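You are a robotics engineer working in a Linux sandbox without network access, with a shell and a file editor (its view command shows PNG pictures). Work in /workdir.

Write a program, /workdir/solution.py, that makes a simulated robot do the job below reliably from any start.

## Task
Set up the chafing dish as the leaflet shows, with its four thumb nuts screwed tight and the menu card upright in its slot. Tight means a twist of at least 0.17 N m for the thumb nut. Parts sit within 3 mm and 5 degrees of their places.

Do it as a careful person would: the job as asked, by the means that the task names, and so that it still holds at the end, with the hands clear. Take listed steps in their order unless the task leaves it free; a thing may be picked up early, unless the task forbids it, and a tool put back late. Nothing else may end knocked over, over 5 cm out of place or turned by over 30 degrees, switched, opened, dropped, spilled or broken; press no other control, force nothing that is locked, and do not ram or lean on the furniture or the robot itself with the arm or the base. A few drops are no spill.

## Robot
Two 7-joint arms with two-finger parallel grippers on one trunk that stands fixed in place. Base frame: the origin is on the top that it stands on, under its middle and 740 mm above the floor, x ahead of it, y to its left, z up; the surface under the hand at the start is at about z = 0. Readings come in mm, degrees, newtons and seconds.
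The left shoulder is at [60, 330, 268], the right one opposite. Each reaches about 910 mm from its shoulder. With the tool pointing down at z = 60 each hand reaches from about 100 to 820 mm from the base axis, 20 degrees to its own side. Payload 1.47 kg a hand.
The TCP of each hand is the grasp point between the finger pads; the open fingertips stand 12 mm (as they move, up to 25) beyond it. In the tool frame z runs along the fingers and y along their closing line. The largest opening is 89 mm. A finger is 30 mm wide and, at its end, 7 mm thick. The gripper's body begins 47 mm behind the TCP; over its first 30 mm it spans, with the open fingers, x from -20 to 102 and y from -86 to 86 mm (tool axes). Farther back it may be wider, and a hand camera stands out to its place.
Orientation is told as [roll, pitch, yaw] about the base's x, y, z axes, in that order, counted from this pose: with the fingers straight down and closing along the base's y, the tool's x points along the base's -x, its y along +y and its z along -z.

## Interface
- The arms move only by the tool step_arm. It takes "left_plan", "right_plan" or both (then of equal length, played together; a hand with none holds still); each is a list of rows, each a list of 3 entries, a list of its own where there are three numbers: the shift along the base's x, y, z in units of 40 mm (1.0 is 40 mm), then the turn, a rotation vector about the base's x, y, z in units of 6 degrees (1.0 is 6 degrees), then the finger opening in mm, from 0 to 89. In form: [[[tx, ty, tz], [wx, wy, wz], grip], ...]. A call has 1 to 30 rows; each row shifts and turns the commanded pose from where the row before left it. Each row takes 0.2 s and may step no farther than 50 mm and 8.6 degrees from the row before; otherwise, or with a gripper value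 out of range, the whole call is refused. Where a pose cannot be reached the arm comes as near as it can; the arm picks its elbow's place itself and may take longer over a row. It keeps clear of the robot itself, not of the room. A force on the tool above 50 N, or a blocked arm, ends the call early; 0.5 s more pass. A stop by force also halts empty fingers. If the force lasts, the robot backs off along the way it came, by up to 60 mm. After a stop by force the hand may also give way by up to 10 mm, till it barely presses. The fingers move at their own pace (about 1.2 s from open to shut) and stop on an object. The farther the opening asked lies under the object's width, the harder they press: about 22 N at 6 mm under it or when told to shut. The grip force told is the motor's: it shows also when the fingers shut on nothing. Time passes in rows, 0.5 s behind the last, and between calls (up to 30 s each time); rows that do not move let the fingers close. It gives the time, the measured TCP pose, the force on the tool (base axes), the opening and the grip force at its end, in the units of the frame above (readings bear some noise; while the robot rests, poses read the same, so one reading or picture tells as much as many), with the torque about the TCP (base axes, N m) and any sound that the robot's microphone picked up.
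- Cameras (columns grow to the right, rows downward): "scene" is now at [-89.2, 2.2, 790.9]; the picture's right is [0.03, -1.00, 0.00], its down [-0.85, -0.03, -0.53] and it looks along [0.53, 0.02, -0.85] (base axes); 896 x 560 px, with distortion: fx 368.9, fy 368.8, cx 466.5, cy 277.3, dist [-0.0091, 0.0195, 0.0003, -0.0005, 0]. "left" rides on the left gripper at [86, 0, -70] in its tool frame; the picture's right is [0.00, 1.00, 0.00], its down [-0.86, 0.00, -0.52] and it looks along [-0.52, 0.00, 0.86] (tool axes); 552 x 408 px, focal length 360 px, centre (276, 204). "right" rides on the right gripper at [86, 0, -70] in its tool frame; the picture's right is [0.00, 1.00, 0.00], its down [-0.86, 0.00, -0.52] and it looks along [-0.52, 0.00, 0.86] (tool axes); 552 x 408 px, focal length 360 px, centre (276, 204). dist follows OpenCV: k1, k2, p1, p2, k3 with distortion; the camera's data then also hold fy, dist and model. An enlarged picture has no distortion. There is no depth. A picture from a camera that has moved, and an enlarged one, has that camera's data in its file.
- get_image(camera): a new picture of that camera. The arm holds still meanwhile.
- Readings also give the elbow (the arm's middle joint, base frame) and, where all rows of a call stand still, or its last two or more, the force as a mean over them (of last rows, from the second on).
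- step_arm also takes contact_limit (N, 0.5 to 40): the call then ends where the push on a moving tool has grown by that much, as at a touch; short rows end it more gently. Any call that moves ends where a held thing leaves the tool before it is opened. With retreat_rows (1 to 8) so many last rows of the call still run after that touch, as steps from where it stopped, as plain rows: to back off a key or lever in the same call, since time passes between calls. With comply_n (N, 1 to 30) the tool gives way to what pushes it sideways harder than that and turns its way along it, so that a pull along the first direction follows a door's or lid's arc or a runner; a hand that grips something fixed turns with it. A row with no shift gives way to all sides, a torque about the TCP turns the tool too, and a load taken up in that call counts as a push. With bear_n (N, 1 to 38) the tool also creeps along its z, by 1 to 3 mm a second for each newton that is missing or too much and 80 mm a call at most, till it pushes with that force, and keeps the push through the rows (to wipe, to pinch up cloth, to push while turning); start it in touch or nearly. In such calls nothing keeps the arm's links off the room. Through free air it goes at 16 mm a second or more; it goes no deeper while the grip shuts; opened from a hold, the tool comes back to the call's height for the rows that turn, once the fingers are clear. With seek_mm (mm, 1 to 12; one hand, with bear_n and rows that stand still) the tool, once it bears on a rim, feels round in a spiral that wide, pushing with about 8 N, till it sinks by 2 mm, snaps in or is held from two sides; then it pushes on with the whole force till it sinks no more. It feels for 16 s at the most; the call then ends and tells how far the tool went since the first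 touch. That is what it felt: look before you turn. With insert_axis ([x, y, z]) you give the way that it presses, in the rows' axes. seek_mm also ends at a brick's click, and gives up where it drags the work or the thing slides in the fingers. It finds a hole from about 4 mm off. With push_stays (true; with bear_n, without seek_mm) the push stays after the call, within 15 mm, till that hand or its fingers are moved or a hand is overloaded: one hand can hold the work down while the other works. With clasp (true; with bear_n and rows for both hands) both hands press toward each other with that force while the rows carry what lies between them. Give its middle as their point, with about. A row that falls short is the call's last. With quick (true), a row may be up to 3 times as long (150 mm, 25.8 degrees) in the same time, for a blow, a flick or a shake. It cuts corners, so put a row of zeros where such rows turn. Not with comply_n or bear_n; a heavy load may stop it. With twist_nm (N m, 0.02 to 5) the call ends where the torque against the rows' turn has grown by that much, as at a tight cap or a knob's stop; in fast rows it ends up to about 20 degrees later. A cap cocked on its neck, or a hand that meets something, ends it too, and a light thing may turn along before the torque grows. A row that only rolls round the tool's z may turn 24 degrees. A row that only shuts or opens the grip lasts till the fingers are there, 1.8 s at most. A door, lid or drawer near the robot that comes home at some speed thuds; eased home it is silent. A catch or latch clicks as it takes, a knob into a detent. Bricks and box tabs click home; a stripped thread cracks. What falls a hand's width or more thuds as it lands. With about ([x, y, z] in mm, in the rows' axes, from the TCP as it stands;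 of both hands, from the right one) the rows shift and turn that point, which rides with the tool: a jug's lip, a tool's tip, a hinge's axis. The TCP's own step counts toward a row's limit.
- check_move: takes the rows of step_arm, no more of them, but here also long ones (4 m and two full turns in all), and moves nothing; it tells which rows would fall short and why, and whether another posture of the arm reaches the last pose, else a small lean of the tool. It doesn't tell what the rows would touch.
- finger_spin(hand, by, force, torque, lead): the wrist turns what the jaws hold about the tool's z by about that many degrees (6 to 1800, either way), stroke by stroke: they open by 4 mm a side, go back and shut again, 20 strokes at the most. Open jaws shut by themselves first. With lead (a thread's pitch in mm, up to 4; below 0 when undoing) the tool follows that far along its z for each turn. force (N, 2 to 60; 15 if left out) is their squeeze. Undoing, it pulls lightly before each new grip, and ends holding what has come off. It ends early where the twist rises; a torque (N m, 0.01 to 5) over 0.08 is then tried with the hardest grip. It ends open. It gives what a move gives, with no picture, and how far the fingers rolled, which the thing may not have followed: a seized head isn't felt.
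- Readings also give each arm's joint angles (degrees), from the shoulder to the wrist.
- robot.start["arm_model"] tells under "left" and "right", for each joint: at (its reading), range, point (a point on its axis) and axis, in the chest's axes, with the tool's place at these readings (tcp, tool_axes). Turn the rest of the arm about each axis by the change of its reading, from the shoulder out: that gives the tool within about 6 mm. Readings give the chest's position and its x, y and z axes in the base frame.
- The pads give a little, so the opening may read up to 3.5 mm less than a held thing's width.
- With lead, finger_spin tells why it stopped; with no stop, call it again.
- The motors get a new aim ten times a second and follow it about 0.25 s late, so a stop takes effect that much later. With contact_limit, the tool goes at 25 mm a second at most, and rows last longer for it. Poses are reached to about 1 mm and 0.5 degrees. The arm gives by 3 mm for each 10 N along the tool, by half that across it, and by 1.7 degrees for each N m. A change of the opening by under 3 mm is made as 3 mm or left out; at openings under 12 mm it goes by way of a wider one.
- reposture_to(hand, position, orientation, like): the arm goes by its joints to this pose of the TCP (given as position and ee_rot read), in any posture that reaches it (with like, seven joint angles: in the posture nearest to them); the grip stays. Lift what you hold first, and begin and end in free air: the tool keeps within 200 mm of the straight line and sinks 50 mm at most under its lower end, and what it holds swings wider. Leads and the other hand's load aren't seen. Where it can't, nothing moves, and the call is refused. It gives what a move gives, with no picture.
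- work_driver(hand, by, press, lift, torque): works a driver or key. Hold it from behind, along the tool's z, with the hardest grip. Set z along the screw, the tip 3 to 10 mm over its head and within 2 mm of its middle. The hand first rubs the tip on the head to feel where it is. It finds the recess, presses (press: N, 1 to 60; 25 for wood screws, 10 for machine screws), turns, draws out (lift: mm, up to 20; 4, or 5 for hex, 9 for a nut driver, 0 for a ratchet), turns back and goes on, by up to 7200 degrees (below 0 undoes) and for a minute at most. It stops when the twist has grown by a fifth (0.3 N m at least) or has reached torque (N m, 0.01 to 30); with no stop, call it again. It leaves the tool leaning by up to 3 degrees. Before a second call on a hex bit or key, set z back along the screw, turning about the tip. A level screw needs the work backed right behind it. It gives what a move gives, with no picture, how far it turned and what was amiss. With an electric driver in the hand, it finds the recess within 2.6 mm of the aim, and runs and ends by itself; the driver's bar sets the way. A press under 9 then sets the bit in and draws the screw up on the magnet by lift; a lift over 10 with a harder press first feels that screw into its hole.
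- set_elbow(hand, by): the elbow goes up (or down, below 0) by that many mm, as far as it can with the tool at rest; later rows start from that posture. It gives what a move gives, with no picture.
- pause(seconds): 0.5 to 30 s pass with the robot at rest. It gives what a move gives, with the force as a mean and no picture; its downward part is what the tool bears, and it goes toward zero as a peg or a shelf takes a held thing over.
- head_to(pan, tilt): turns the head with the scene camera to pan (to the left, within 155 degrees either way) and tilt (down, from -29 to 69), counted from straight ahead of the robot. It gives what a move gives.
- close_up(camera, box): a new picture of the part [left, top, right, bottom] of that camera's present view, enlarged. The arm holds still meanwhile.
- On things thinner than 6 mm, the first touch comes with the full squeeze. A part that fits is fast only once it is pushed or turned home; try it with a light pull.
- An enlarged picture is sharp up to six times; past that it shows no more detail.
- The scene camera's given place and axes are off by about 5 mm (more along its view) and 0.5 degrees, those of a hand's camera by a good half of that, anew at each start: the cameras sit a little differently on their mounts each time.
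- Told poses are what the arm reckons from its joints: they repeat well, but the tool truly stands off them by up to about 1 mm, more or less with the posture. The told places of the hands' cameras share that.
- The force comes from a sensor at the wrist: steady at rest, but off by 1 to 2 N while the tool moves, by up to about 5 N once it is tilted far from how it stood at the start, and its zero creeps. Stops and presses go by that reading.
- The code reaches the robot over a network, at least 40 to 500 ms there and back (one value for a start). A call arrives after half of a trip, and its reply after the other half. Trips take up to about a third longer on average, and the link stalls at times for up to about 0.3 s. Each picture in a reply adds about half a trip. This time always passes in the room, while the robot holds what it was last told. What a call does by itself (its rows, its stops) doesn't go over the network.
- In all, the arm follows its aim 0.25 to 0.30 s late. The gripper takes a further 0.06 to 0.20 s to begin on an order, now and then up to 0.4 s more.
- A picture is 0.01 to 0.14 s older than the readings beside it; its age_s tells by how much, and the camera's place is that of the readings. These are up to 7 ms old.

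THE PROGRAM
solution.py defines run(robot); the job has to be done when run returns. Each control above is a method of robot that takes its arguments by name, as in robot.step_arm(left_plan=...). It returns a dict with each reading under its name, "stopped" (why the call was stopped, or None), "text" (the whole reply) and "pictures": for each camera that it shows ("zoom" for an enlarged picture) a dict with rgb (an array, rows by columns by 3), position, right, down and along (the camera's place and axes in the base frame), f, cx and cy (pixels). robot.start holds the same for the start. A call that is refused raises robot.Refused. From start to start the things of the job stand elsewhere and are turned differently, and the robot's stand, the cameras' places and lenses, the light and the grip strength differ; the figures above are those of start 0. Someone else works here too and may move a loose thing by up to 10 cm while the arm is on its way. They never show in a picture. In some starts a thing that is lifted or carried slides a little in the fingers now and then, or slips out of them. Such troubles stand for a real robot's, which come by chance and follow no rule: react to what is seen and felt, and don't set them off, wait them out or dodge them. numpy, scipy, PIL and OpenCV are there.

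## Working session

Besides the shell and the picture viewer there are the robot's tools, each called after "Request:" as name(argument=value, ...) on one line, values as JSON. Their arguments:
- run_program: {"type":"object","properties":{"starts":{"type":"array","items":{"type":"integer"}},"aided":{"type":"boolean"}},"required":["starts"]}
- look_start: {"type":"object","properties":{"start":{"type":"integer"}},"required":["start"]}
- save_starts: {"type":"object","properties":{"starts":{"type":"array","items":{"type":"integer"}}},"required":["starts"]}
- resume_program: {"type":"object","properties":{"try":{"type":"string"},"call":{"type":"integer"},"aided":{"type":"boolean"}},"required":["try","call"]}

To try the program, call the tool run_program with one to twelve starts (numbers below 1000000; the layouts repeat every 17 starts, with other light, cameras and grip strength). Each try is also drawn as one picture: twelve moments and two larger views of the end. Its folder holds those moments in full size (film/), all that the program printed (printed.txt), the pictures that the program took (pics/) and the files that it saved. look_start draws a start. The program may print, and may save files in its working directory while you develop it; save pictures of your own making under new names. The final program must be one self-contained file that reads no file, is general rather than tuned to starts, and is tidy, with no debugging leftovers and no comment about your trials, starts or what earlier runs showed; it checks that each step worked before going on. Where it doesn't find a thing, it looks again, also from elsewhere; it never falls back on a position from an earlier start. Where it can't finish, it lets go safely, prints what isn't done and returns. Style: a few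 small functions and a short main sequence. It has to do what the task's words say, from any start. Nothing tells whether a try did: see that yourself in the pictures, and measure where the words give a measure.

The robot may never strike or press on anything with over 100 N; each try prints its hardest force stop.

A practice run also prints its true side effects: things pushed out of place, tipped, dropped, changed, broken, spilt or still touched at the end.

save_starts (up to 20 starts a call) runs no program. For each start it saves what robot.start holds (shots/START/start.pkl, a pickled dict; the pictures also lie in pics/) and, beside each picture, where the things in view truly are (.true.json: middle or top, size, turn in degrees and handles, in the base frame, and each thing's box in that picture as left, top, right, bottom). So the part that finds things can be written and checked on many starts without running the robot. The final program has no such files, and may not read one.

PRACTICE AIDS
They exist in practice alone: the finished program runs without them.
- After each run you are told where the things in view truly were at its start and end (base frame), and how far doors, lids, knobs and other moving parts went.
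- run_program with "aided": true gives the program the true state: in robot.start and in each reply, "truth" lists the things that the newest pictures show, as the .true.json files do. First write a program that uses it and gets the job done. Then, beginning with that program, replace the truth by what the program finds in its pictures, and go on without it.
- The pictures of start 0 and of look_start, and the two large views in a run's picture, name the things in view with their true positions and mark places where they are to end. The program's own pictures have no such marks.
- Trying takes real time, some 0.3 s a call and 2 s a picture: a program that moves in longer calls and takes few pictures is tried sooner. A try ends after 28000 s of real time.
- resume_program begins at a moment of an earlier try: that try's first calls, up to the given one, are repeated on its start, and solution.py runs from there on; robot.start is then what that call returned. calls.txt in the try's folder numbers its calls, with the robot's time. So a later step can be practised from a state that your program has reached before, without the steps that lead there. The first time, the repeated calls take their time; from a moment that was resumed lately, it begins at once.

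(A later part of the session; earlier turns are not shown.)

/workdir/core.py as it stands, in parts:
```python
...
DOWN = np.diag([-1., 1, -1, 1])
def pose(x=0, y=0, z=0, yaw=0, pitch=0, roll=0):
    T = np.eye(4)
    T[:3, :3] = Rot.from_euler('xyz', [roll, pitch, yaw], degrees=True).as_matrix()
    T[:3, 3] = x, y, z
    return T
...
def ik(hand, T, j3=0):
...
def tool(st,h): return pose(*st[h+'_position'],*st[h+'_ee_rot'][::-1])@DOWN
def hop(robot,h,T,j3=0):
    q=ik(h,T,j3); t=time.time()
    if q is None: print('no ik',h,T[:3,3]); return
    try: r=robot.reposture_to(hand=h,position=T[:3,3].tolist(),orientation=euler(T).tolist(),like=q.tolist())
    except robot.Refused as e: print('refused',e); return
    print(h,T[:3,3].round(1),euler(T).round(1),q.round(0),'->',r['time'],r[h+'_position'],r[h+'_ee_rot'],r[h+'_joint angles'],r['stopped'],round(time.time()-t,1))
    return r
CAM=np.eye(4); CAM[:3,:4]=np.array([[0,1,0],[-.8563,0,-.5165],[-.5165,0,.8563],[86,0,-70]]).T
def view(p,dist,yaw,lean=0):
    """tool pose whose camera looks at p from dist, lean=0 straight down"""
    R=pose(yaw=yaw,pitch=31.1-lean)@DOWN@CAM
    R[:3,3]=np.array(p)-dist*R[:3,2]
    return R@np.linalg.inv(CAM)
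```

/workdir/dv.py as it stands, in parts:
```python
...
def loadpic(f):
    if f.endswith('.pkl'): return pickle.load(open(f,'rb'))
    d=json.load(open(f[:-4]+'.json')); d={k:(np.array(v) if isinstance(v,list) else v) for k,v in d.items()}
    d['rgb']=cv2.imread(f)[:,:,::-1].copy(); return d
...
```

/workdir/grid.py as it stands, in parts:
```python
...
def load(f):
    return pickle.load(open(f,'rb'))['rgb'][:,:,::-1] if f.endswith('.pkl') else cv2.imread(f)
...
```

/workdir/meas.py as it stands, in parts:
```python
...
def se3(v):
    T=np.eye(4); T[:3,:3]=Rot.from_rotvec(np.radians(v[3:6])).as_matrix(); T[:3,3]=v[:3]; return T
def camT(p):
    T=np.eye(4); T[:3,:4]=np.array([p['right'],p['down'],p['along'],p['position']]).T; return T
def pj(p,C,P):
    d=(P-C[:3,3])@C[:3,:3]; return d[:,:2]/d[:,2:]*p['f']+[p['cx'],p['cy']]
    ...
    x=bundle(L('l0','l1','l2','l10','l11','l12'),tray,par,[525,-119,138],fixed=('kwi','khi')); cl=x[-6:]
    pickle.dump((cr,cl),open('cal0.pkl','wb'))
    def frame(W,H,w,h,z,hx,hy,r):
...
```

View /workdir/v/a.png

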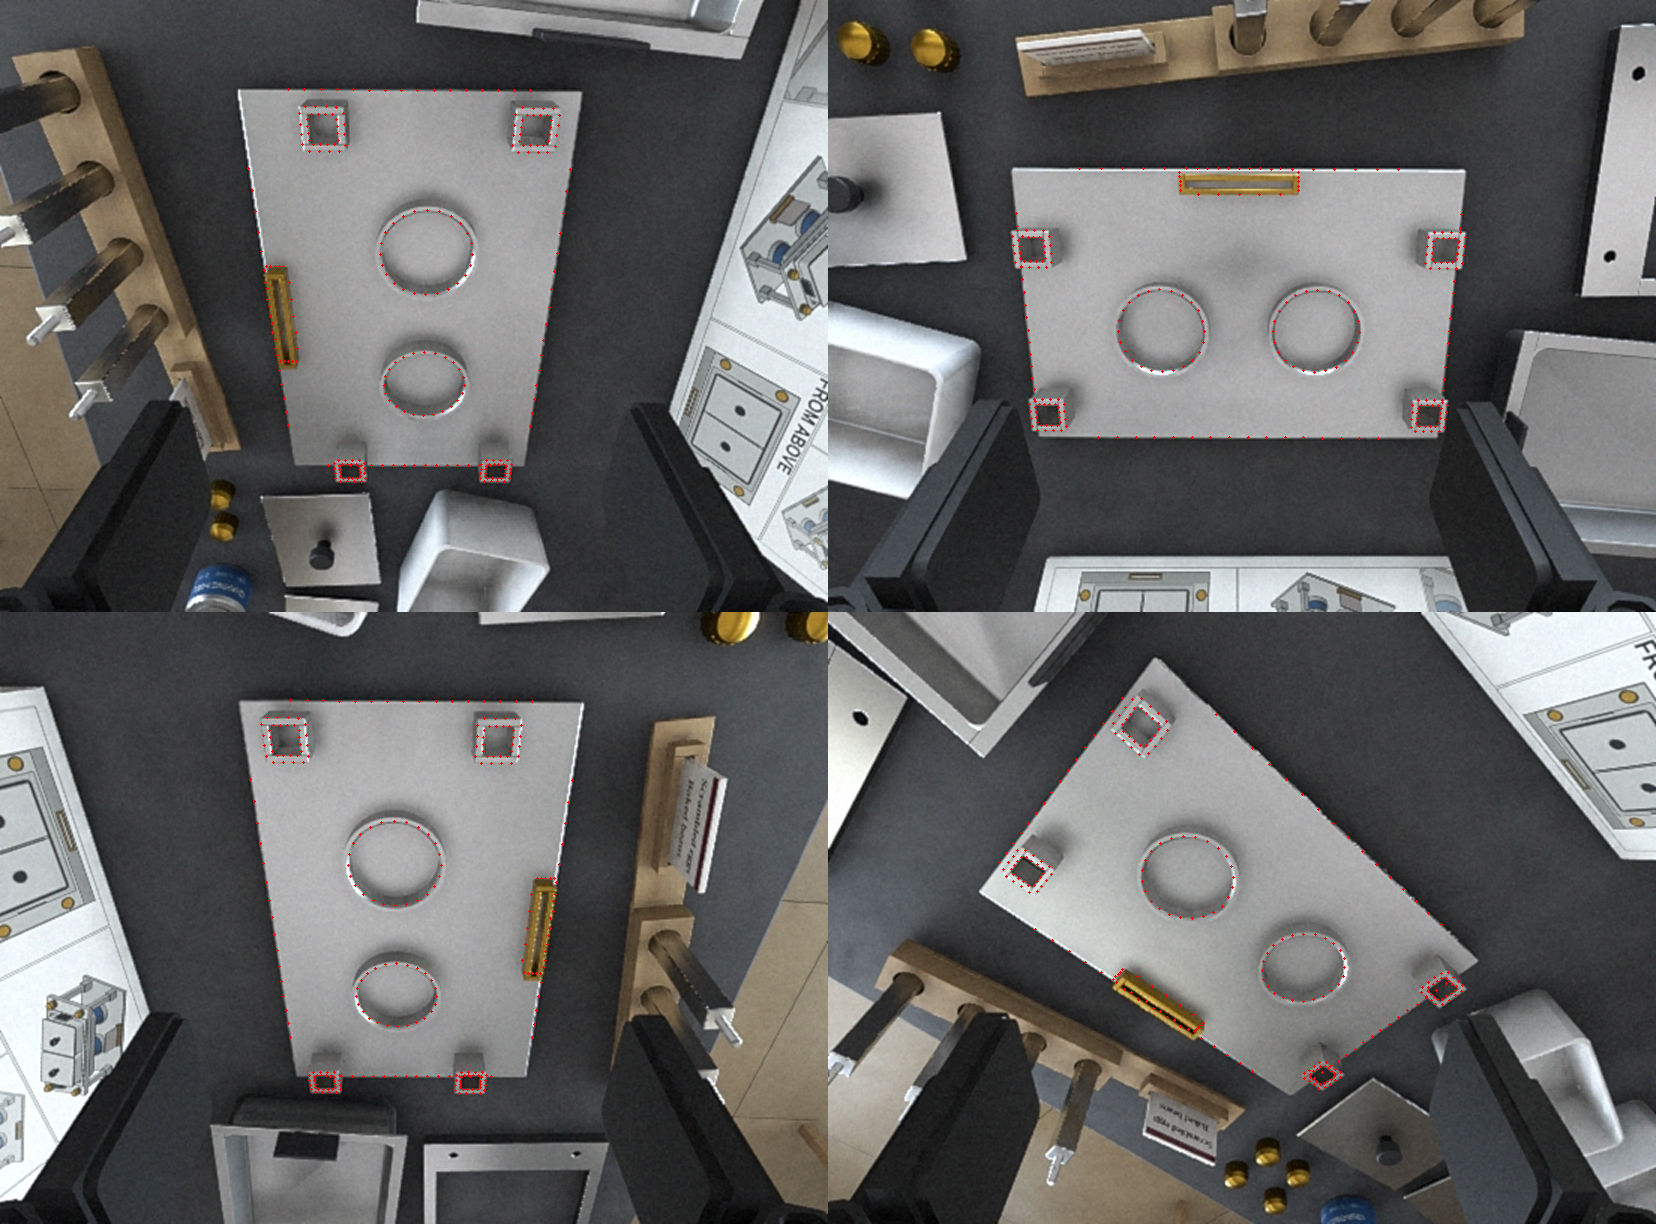

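```bash
cd /workdir; cat >> core.py <<'E'
def snap(robot,h,r,name,P=None,half=50):
    if P is None: p=robot.get_image(camera=h)['pictures'][h]
    else:
        C=tool(r,h)@CAM; x,y,z=(np.array(P)-C[:3,3])@C[:3,:3]
        u,v=276+360*x/z,204+360*y/z; hh=min(max(360*half/z,34),204); w=hh*552/408
        u=np.clip(u,w,552-w); v=np.clip(v,hh,408-hh)
        p=robot.close_up(camera=h,box=[float(u-w),float(v-hh),float(u+w),float(v+hh)])['pictures']['zoom']
    p=dict(p); p['state']={k:v for k,v in r.items() if k not in('pictures','text')}
    pickle.dump(p,open(name+'.pkl','wb'))
E
cat > solution.py <<'E'
import sys; sys.path.insert(0,'/workdir')
from core import *
def run(robot):
    hop(robot,'left',pose(300,600,350,yaw=120)@DOWN)
    Tt=pose(525,-118.5,0,138.1)@pose(0,11); W=lambda T,*p:(T@[*p,1])[:3]
    Tp=pose(684,-391.3,0,132.7)
    for n,(p,d,yaw,lean,half) in dict(sock0=(W(Tt,137,60,34),230,138,0,22),sock1=(W(Tt,137,60,34),220,138,50,25),ring0=(W(Tt,55,0,22),230,138,0,40),ring1=(W(Tt,55,0,22),220,138,50,40),slot0=(W(Tt,0,-104,22),250,138,0,45),slot1=(W(Tt,0,-104,22),230,138,50,45),tab0=(W(Tp,115,0,60),230,133,5,40),tab1=(W(Tp,115,0,60),240,133,55,50),tab2=(W(Tp,115,0,60),240,223,45,50),panc=(W(Tp,105,70,45),230,133,10,30)).items():
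        r=hop(robot,'right',view(p,d,yaw,lean))
        if r: snap(robot,'right',r,n,p,half)
    hop(robot,'right',pose(600,-300,320,yaw=180)@DOWN)
    hop(robot,'right',pose(350,-600,420,yaw=-90)@DOWN)
    for n,(p,d,yaw,lean,half) in dict(leg0=((650,12,110),220,144,0,20),leg1=((650,12,70),250,54,60,65),card0=((573,68,35),240,144,5,45),card1=((573,68,35),260,54,60,45),nut0=((526,179,10),220,138,0,20),nut1=((526,179,10),220,228,65,20),can0=((405,251,21),260,138,0,40),can1=((405,251,21),260,228,60,40),lid0=((384,120,20),260,141,0,40),lid1=((384,120,15),260,141,62,55),dish0=((288,21,64),260,121,0,75),dish1=((288,21,40),300,31,60,75)).items():
        r=hop(robot,'left',view(p,d,yaw,lean))
        if r: snap(robot,'left',r,n,p,half)
E
python3 - <<'E'
from core import *
Tt=pose(525,-118.5,0,138.1)@pose(0,11); W=lambda T,*p:(T@[*p,1])[:3]
Tp=pose(684,-391.3,0,132.7)
for n,(p,d,yaw,lean,half) in dict(sock1=(W(Tt,137,60,34),220,138,50,25),ring1=(W(Tt,55,0,22),220,138,50,40),slot1=(W(Tt,0,-104,22),230,138,50,45),tab0=(W(Tp,115,0,60),230,133,5,40),tab1=(W(Tp,115,0,60),240,133,55,50),tab2=(W(Tp,115,0,60),240,223,45,50),panc=(W(Tp,105,70,45),230,133,10,30)).items():
    T=view(p,d,yaw,lean); q=ik('right',T); print(n,T[:3,3].round(),None if q is None else q.round())
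for n,(p,d,yaw,lean,half) in dict(leg0=((650,12,110),220,144,0,20),leg1=((650,12,70),250,54,60,65),card0=((573,68,35),240,144,5,45),card1=((573,68,35),260,54,60,45),nut0=((526,179,10),220,138,0,20),nut1=((526,179,10),220,228,65,20),can0=((405,251,21),260,138,0,40),can1=((405,251,21),260,228,60,40),lid0=((384,120,20),260,141,0,40),lid1=((384,120,15),260,141,62,55),dish0=((288,21,64),260,121,0,75),dish1=((288,21,40),300,31,60,75)).items():
    T=view(p,d,yaw,lean); q=ik('left',T); print(n,T[:3,3].round(),None if q is None else q.round())
E
```

```text
sock1 [ 424. -123.  137.] [ 22.   3.   0. 128.  20.  58.  52.]
ring1 [ 525. -133.  125.] [ 16.  21.   0. 107.  18.  63.  49.]
slot1 [641. -98. 131.] [16. 45.  0. 67. 16. 78. 53.]
tab0 [ 588. -287.  188.] [ 11.   6.   0. 122. -33.  43.  81.]
tab1 [ 667. -372.  169.] [-10.  52.   0.  49.  14.  98.  37.]
tab2 [ 657. -259.  182.] [ 10.  39.   0.  68.  -8.  85. -32.]
panc [ 551. -351.  175.] [  2.  -0.   0. 131. -26.  38.  69.]
leg0 [620.  34. 226.] [ 27.  14.   0. 113.  11.  23. -18.]
leg1 [587. -75. 175.] [ 47.  48.   0.  58. -29.  81. -72.]
card0 [552.  83. 173.] [ 26.   6.   0. 130.  13.  19. -21.]
card1 [505. -26. 145.] [ 49.  28.   0.  95. -31.  67. -62.]
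nut0 [498. 204. 126.] [ 17.  -3.   0. 147.  61.  14. -81.]
nut1 [586. 245.  93.] [-1. 39.  0. 86. 24. 81. 37.]
can0 [377. 276. 177.] [  2. -43.   0. 170.  37.  34. -68.]
can1 [483. 337. 131.] [-10.  15.   0. 114.  18.  75.  29.]
lid0 [355. 144. 176.] [ 32. -39.   0. 173.  12.  16. -17.]
lid1 [477.  45. 121.] [35. 39.  0. 78. -2. 93. -3.]
dish0 [269.  53. 220.] [ 52. -47.   0. 168.   8.  28. -13.]
dish1 [159. -57. 170.] [ 89.   1.   0. 126. -26.  70. -47.]
```

```bash
cd /workdir; sed -i 's/240,133,55,50/230,133,42,50/' solution.py
```

```text
(no output)
```

Request:
run_program(starts=[0])

```text
start 0: the program ran to its end; ended at 78 s after 47 calls; force stops 0; side effects: none; picture: runs/007_start0/film.png
truly, at the start (base frame, mm): burner tray middle [525.0, -119.0, 17.0], turned 138.0 degrees; square leg middle [771.0, -76.0, 66.0], turned 144.0 degrees; square leg middle [731.0, -46.0, 66.0], turned 144.0 degrees; square leg middle [690.0, -17.0, 66.0], turned 144.0 degrees; square leg middle [650.0, 12.0, 66.0], turned 144.0 degrees; fuel can middle [405.0, 251.0, 21.0], turned 129.0 degrees; fuel can middle [367.0, 343.0, 21.0], turned 127.0 degrees; pan frame middle [891.0, -307.0, 6.0], turned 139.0 degrees; water pan middle [684.0, -392.0, 35.0], turned 133.0 degrees; food dish middle [288.0, 21.0, 32.0], turned -149.0 degrees; dish lid middle [384.0, 120.0, 16.0], turned -129.0 degrees; food dish middle [148.0, 149.0, 32.0], turned -139.0 degrees; dish lid middle [268.0, 235.0, 16.0], turned -139.0 degrees; menu card middle [573.0, 68.0, 33.0], turned 144.0 degrees; thumb nut middle [526.0, 179.0, 10.0], turned 131.0 degrees; thumb nut middle [485.0, 224.0, 10.0], turned 153.0 degrees
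truly, at the end (base frame, mm): burner tray middle [525.0, -119.0, 17.0], turned 138.0 degrees; square leg middle [771.0, -76.0, 66.0], turned 144.0 degrees; square leg middle [731.0, -46.0, 66.0], turned 144.0 degrees; square leg middle [690.0, -17.0, 66.0], turned 144.0 degrees; square leg middle [650.0, 12.0, 66.0], turned 144.0 degrees; fuel can middle [405.0, 251.0, 21.0], turned 129.0 degrees; fuel can middle [367.0, 343.0, 21.0], turned 127.0 degrees; pan frame middle [891.0, -307.0, 6.0], turned 139.0 degrees; water pan middle [684.0, -392.0, 35.0], turned 133.0 degrees; food dish middle [288.0, 21.0, 32.0], turned -149.0 degrees; dish lid middle [384.0, 120.0, 16.0], turned -129.0 degrees; food dish middle [148.0, 149.0, 32.0], turned -139.0 degrees; dish lid middle [268.0, 235.0, 16.0], turned -139.0 degrees; menu card middle [573.0, 68.0, 33.0], turned 144.0 degrees; thumb nut middle [526.0, 179.0, 10.0], turned 131.0 degrees; thumb nut middle [485.0, 224.0, 10.0], turned 153.0 degrees
  3.] -> 36.9 [600.1, -299.5, 320.2] [0.0, 0.1, 179.8] [2.1, 12.4, 1.4, 86.5, -0.3, 81.0, 3.6] None 2.0
right [ 350. -600.  420.] [  0.   0. -90.] [ -43.  -13.    0.   99.   -0.   94. -133.] -> 40.6 [350.2, -599.8, 420.2] [0.2, 0.1, -90.1] [-37.7, -13.3, -4.5, 99.1, -0.8, 94.1, -132.0] None 3.5
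left [619.7  34.  225.6] [  0.   31.1 144. ] [ 27.  14.   0. 113.  11.  23. -18.] -> 43.5 [619.7, 33.5, 225.4] [0.1, 31.1, 144.0] [24.7, 13.8, 2.8, 112.6, 9.9, 23.2, -16.8] None 2.7
left [586.9 -74.9 175.3] [  0.  -28.9  54. ] [ 47.  48.   0.  58. -29.  81. -72.] -> 46.1 [587.4, -75.1, 175.7] [0.0, -28.9, 54.1] [47.6, 48.2, -0.7, 58.1, -28.1, 81.0, -72.6] None 2.0
left [552.3  83.  173.4] [  0.   26.1 144. ] [ 26.   6.   0. 130.  13.  19. -21.] -> 49.1 [552.3, 83.3, 173.3] [0.1, 26.1, 144.2] [27.2, 5.7, -0.7, 130.0, 13.2, 19.0, -21.0] None 2.3
left [504.8 -25.9 145.3] [  0.  -28.9  54. ] [ 49.  28.   0.  95. -31.  67. -62.] -> 51.6 [505.0, -25.6, 145.3] [-0.1, -28.8, 54.0] [47.9, 28.3, 1.1, 94.9, -31.3, 67.2, -62.1] None 1.8
left [498.1 204.1 125.6] [  0.   31.1 138. ] [ 17.  -3.   0. 147.  61.  14. -81.] -> 54.9 [497.7, 205.2, 125.8] [-0.1, 31.1, 138.0] [18.8, -3.2, -1.4, 147.4, 60.6, 14.1, -81.3] None 2.6
left [585.5 245.1  92.9] [   0.   -33.9 -132. ] [-1. 39.  0. 86. 24. 81. 37.] -> 58.7 [585.1, 245.3, 92.3] [0.1, -34.0, -131.9] [-1.1, 38.8, -0.1, 86.2, 24.6, 80.6, 37.3] None 3.2
left [377.1 276.1 176.6] [  0.   31.1 138. ] [  2. -43.   0. 170.  37.  34. -68.] -> 62.3 [377.1, 276.5, 176.4] [-0.1, 31.2, 137.9] [1.3, -43.4, 0.3, 170.4, 37.3, 34.0, -68.4] None 3.0
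left [482.6 337.2 131.3] [   0.   -28.9 -132. ] [-10.  15.   0. 114.  18.  75.  29.] -> 65.8 [482.7, 337.5, 131.3] [0.0, -28.8, -132.0] [-7.9, 15.4, -2.3, 113.9, 18.4, 75.1, 29.0] None 3.0
left [354.9 143.6 175.6] [ -0.   31.1 141. ] [ 32. -39.   0. 173.  12.  16. -17.] -> 68.5 [354.7, 143.7, 175.2] [0.0, 31.2, 140.9] [32.5, -39.2, 0.0, 172.7, 12.6, 15.8, -17.7] None 2.0
left [477.1  44.6 121.2] [  0.  -30.9 141. ] [35. 39.  0. 78. -2. 93. -3.] -> 71.9 [477.0, 45.1, 121.6] [-0.1, -30.7, 141.0] [36.0, 39.2, -1.0, 78.4, -1.4, 93.1, -3.6] None 2.7
left [268.7  53.1 219.6] [  0.   31.1 121. ] [ 52. -47.   0. 168.   8.  28. -13.] -> 75.1 [268.9, 53.1, 219.6] [0.1, 31.0, 121.1] [51.5, -46.4, 0.5, 168.3, 8.8, 27.7, -13.7] None 2.6
left [158.8 -56.6 170.3] [  0.  -28.9  31. ] [ 89.   1.   0. 126. -26.  70. -47.] -> 77.5 [158.3, -56.8, 170.4] [0.0, -28.8, 30.9] [84.2, 1.2, 4.8, 126.5, -26.5, 69.8, -46.9] None 2.0
```

```bash
cd /workdir; cat > meas2.py <<'E'
from meas import *
cr,cl=pickle.load(open('cal0.pkl','rb'))
def plane(n,cal,T,o,a,b,ex,step,size=(552,408)):
    p=loadpic(f'runs/007_start0/{n}.pkl'); C=camT(p)@se3(cal); s=size[0]/2/ex
    A,B=np.meshgrid((np.arange(size[0])-size[0]/2)/s,-(np.arange(size[1])-size[1]/2)/s)
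    P=np.array(o)+A[...,None]*a+B[...,None]*b; uv=(pj(p,C,P.reshape(-1,3)@T[:3,:3].T+T[:3,3])-.5).astype('f').reshape(*A.shape,2)
    im=cv2.remap(p['rgb'],uv[...,0],uv[...,1],cv2.INTER_CUBIC)[:,:,::-1]; im=(255*(im/255)**.75).astype('u1').copy()
    for i in range(-40,41):
        for j in range(-40,41): cv2.circle(im,(int(size[0]/2+i*step*s),int(size[1]/2+j*step*s)),(3 if i==j==0 else 2) if i%5==0 and j%5==0 else 1 if i==0 or j==0 else 0,(0,0,255),-1)
    return cv2.putText(im,f'{n} o={o} step {step}',(4,16),0,.55,(0,160,0),2)
X,Y,Z=np.eye(3); Tt=pose(524.94,-118.4,0,138.1)@pose(0,11); Tp=pose(684,-391.1,0,132.66)
g=[plane('sock0',cr,Tt,(137,60,34),X,Y,22,2),plane('sock1',cr,Tt,(124.7,60,20),Y,Z,30,2),plane('ring0',cr,Tt,(55,0,22),X,Y,48,2),
plane('slot0',cr,Tt,(0,-104,22),X,Y,45,2),plane('slot1',cr,Tt,(-40,-104,20),Y,Z,30,2),plane('tab0',cr,Tp,(110,0,70),Y,X,40,2),
plane('tab1',cr,Tp,(110,0,50),Y,Z,50,2),plane('panc',cr,Tp,(108,73,46),X,Y,35,2),plane('tab2',cr,Tp,(110,-25,50),X,Z,50,2)]
cv2.imwrite('v/a.png',np.vstack([np.hstack(g[i:i+3]) for i in (0,3,6)]))
Tl=pose(650.3,12.3,0,144)
g=[plane('leg0',cl,Tl,(0,0,106),X,Y,20,2),plane('leg1',cl,Tl,(0,8,70),X,Z,90,5),plane('card1',cl,Tl,(95,2,30),X,Z,60,5),
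plane('nut1',cl,pose(526,179,0,228),(0,0,10),Y,Z,25,2),plane('can0',cl,pose(405,251,0,138),(0,0,40),X,Y,42,2),plane('can1',cl,pose(405,251,0,228),(0,0,20),Y,Z,50,2),
plane('lid1',cl,pose(384.5,120,0,141),(0,0,20),Y,Z,40,2),plane('dish0',cl,pose(288.5,21.5,0,121.3),(0,0,64),X,Y,75,2),plane('dish1',cl,pose(288.5,21.5,0,121.3),(0,-51,32),X,Z,80,5)]
cv2.imwrite('v/b.png',np.vstack([np.hstack(g[i:i+3]) for i in (0,3,6)]))
E
python3 meas2.py
```

```text
(no output)
```

View /workdir/v/a.png

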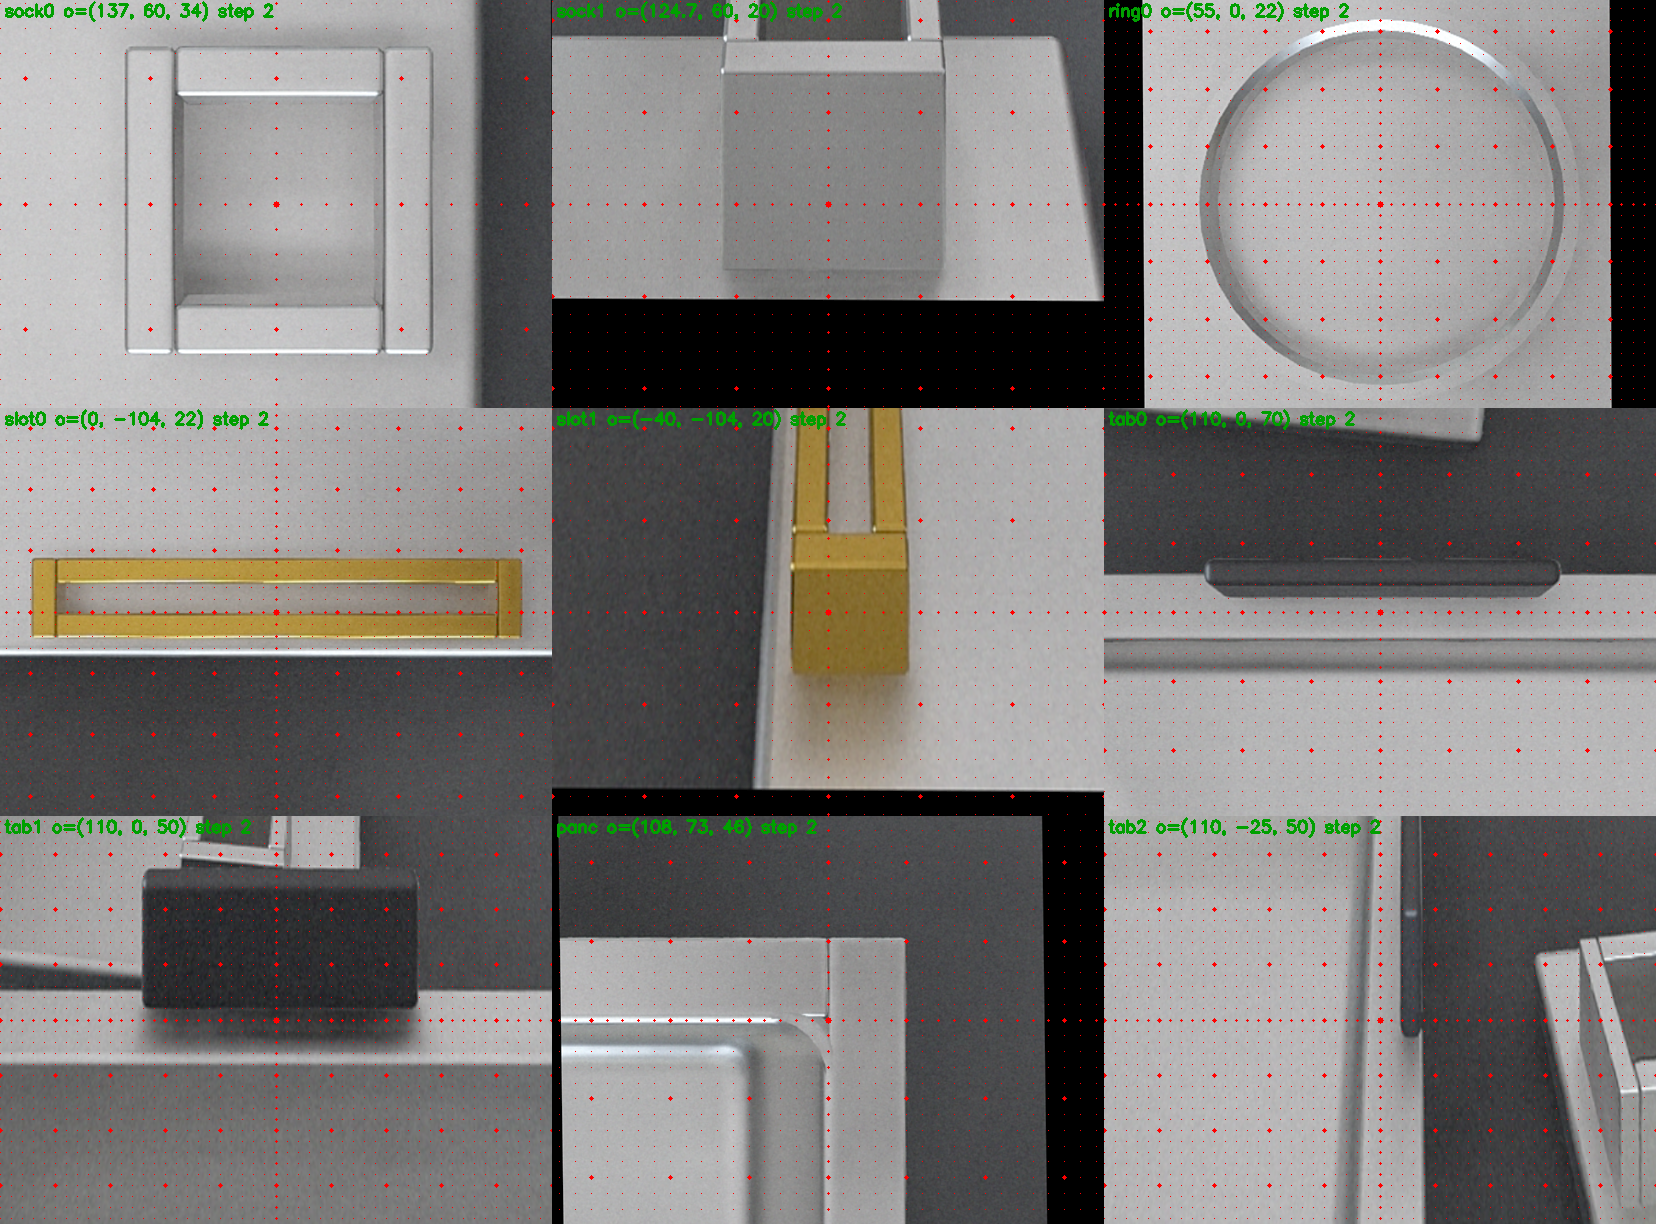

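View /workdir/v/b.png

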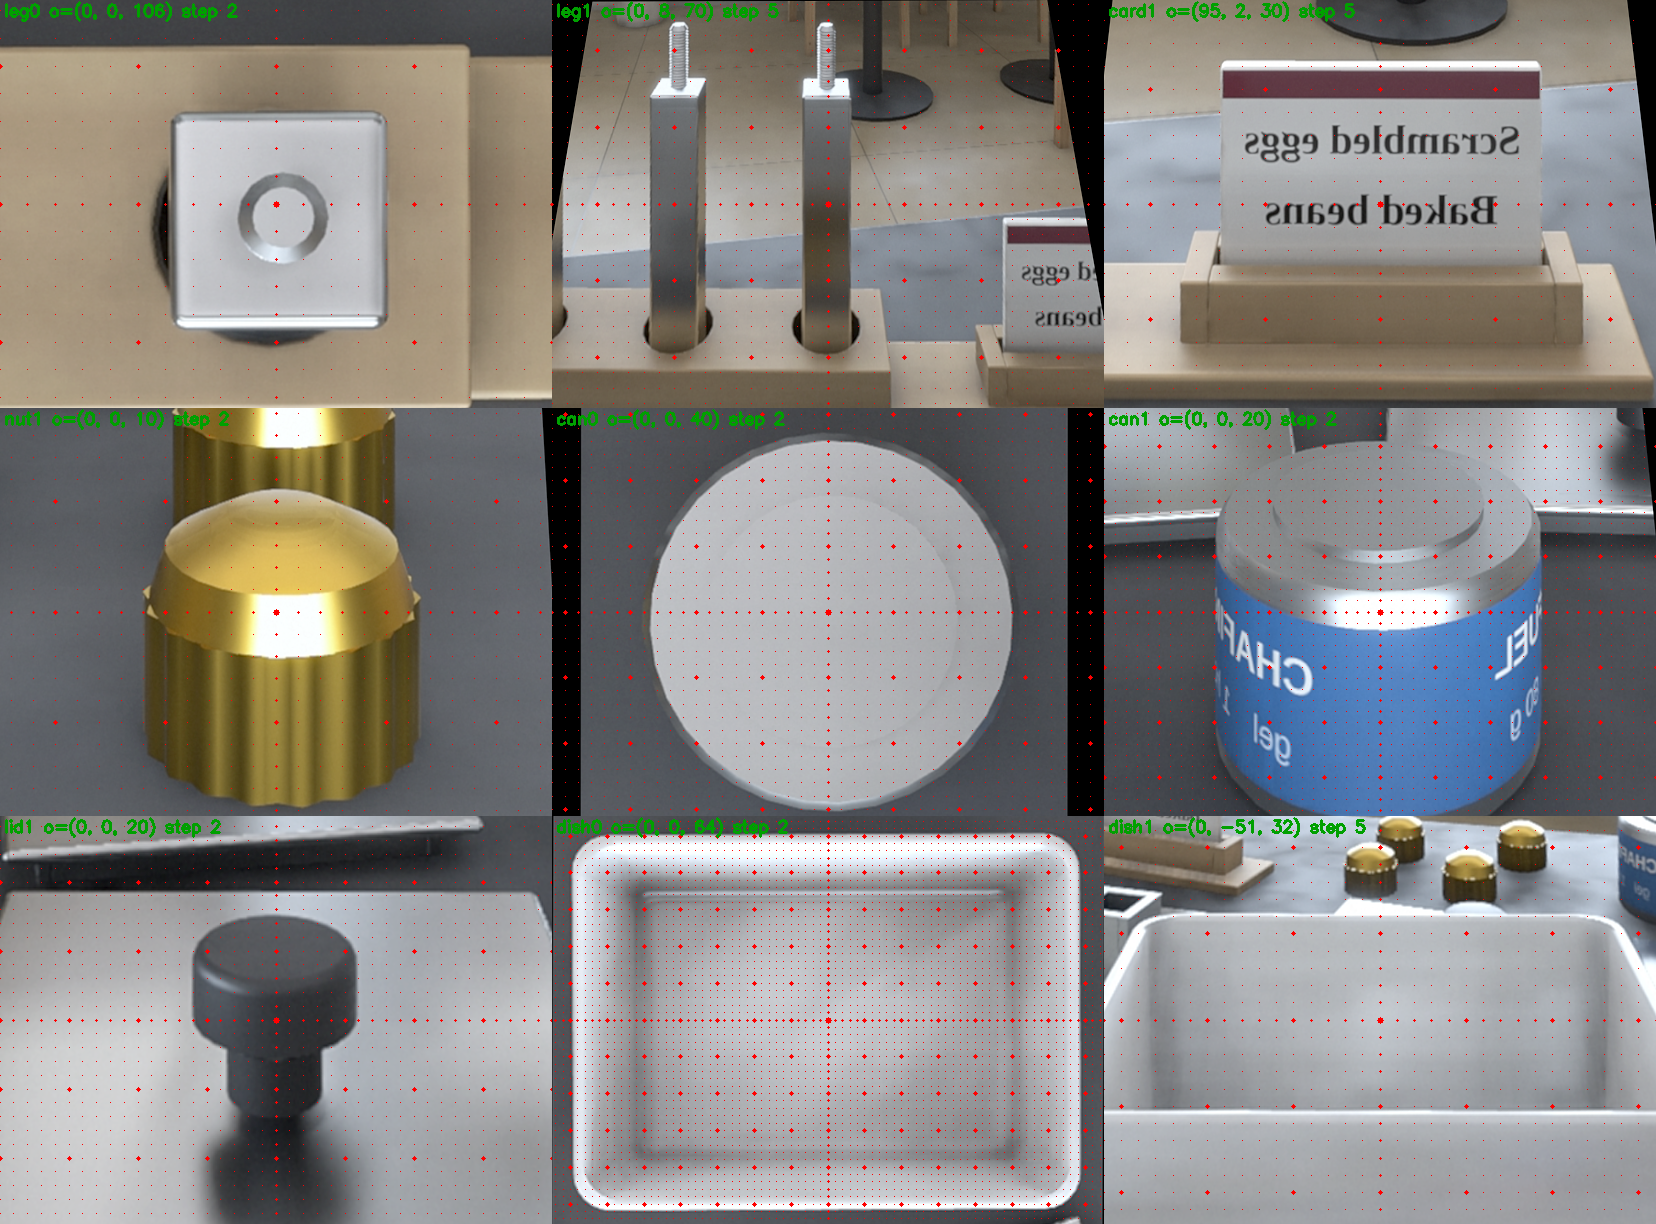

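```bash
cd /workdir; cat > solution.py <<'E'
import sys; sys.path.insert(0,'/workdir')
import core; core.print=lambda *a:None
from core import *
def run(robot):
    s=robot.start
    plans={}
    for h in ('left','right'):
        plans[h+'_plan']=[[[0,0,(430-s[h+'_position'][2])/200],[0,0,0],89]]*5
    r=robot.step_arm(**plans)
    a=hop(robot,'right',pose(220,-620,430,yaw=119)@DOWN)
    b=hop(robot,'left',pose(60,660,430,yaw=-90)@DOWN)
    r=robot.head_to(pan=0,tilt=52)
    print(a['stopped'],b['stopped'],list(r['pictures']))
    out=[robot.get_image(camera='scene')['pictures']['scene']]
    out.append(robot.close_up(camera='scene',box=[180,130,500,450])['pictures']['zoom'])
    out.append(robot.close_up(camera='scene',box=[400,110,848,450])['pictures']['zoom'])
    out.append(robot.close_up(camera='scene',box=[200,100,790,470])['pictures']['zoom'])
    pickle.dump(out,open('scene.pkl','wb'))
E
```

```text
(no output)
```

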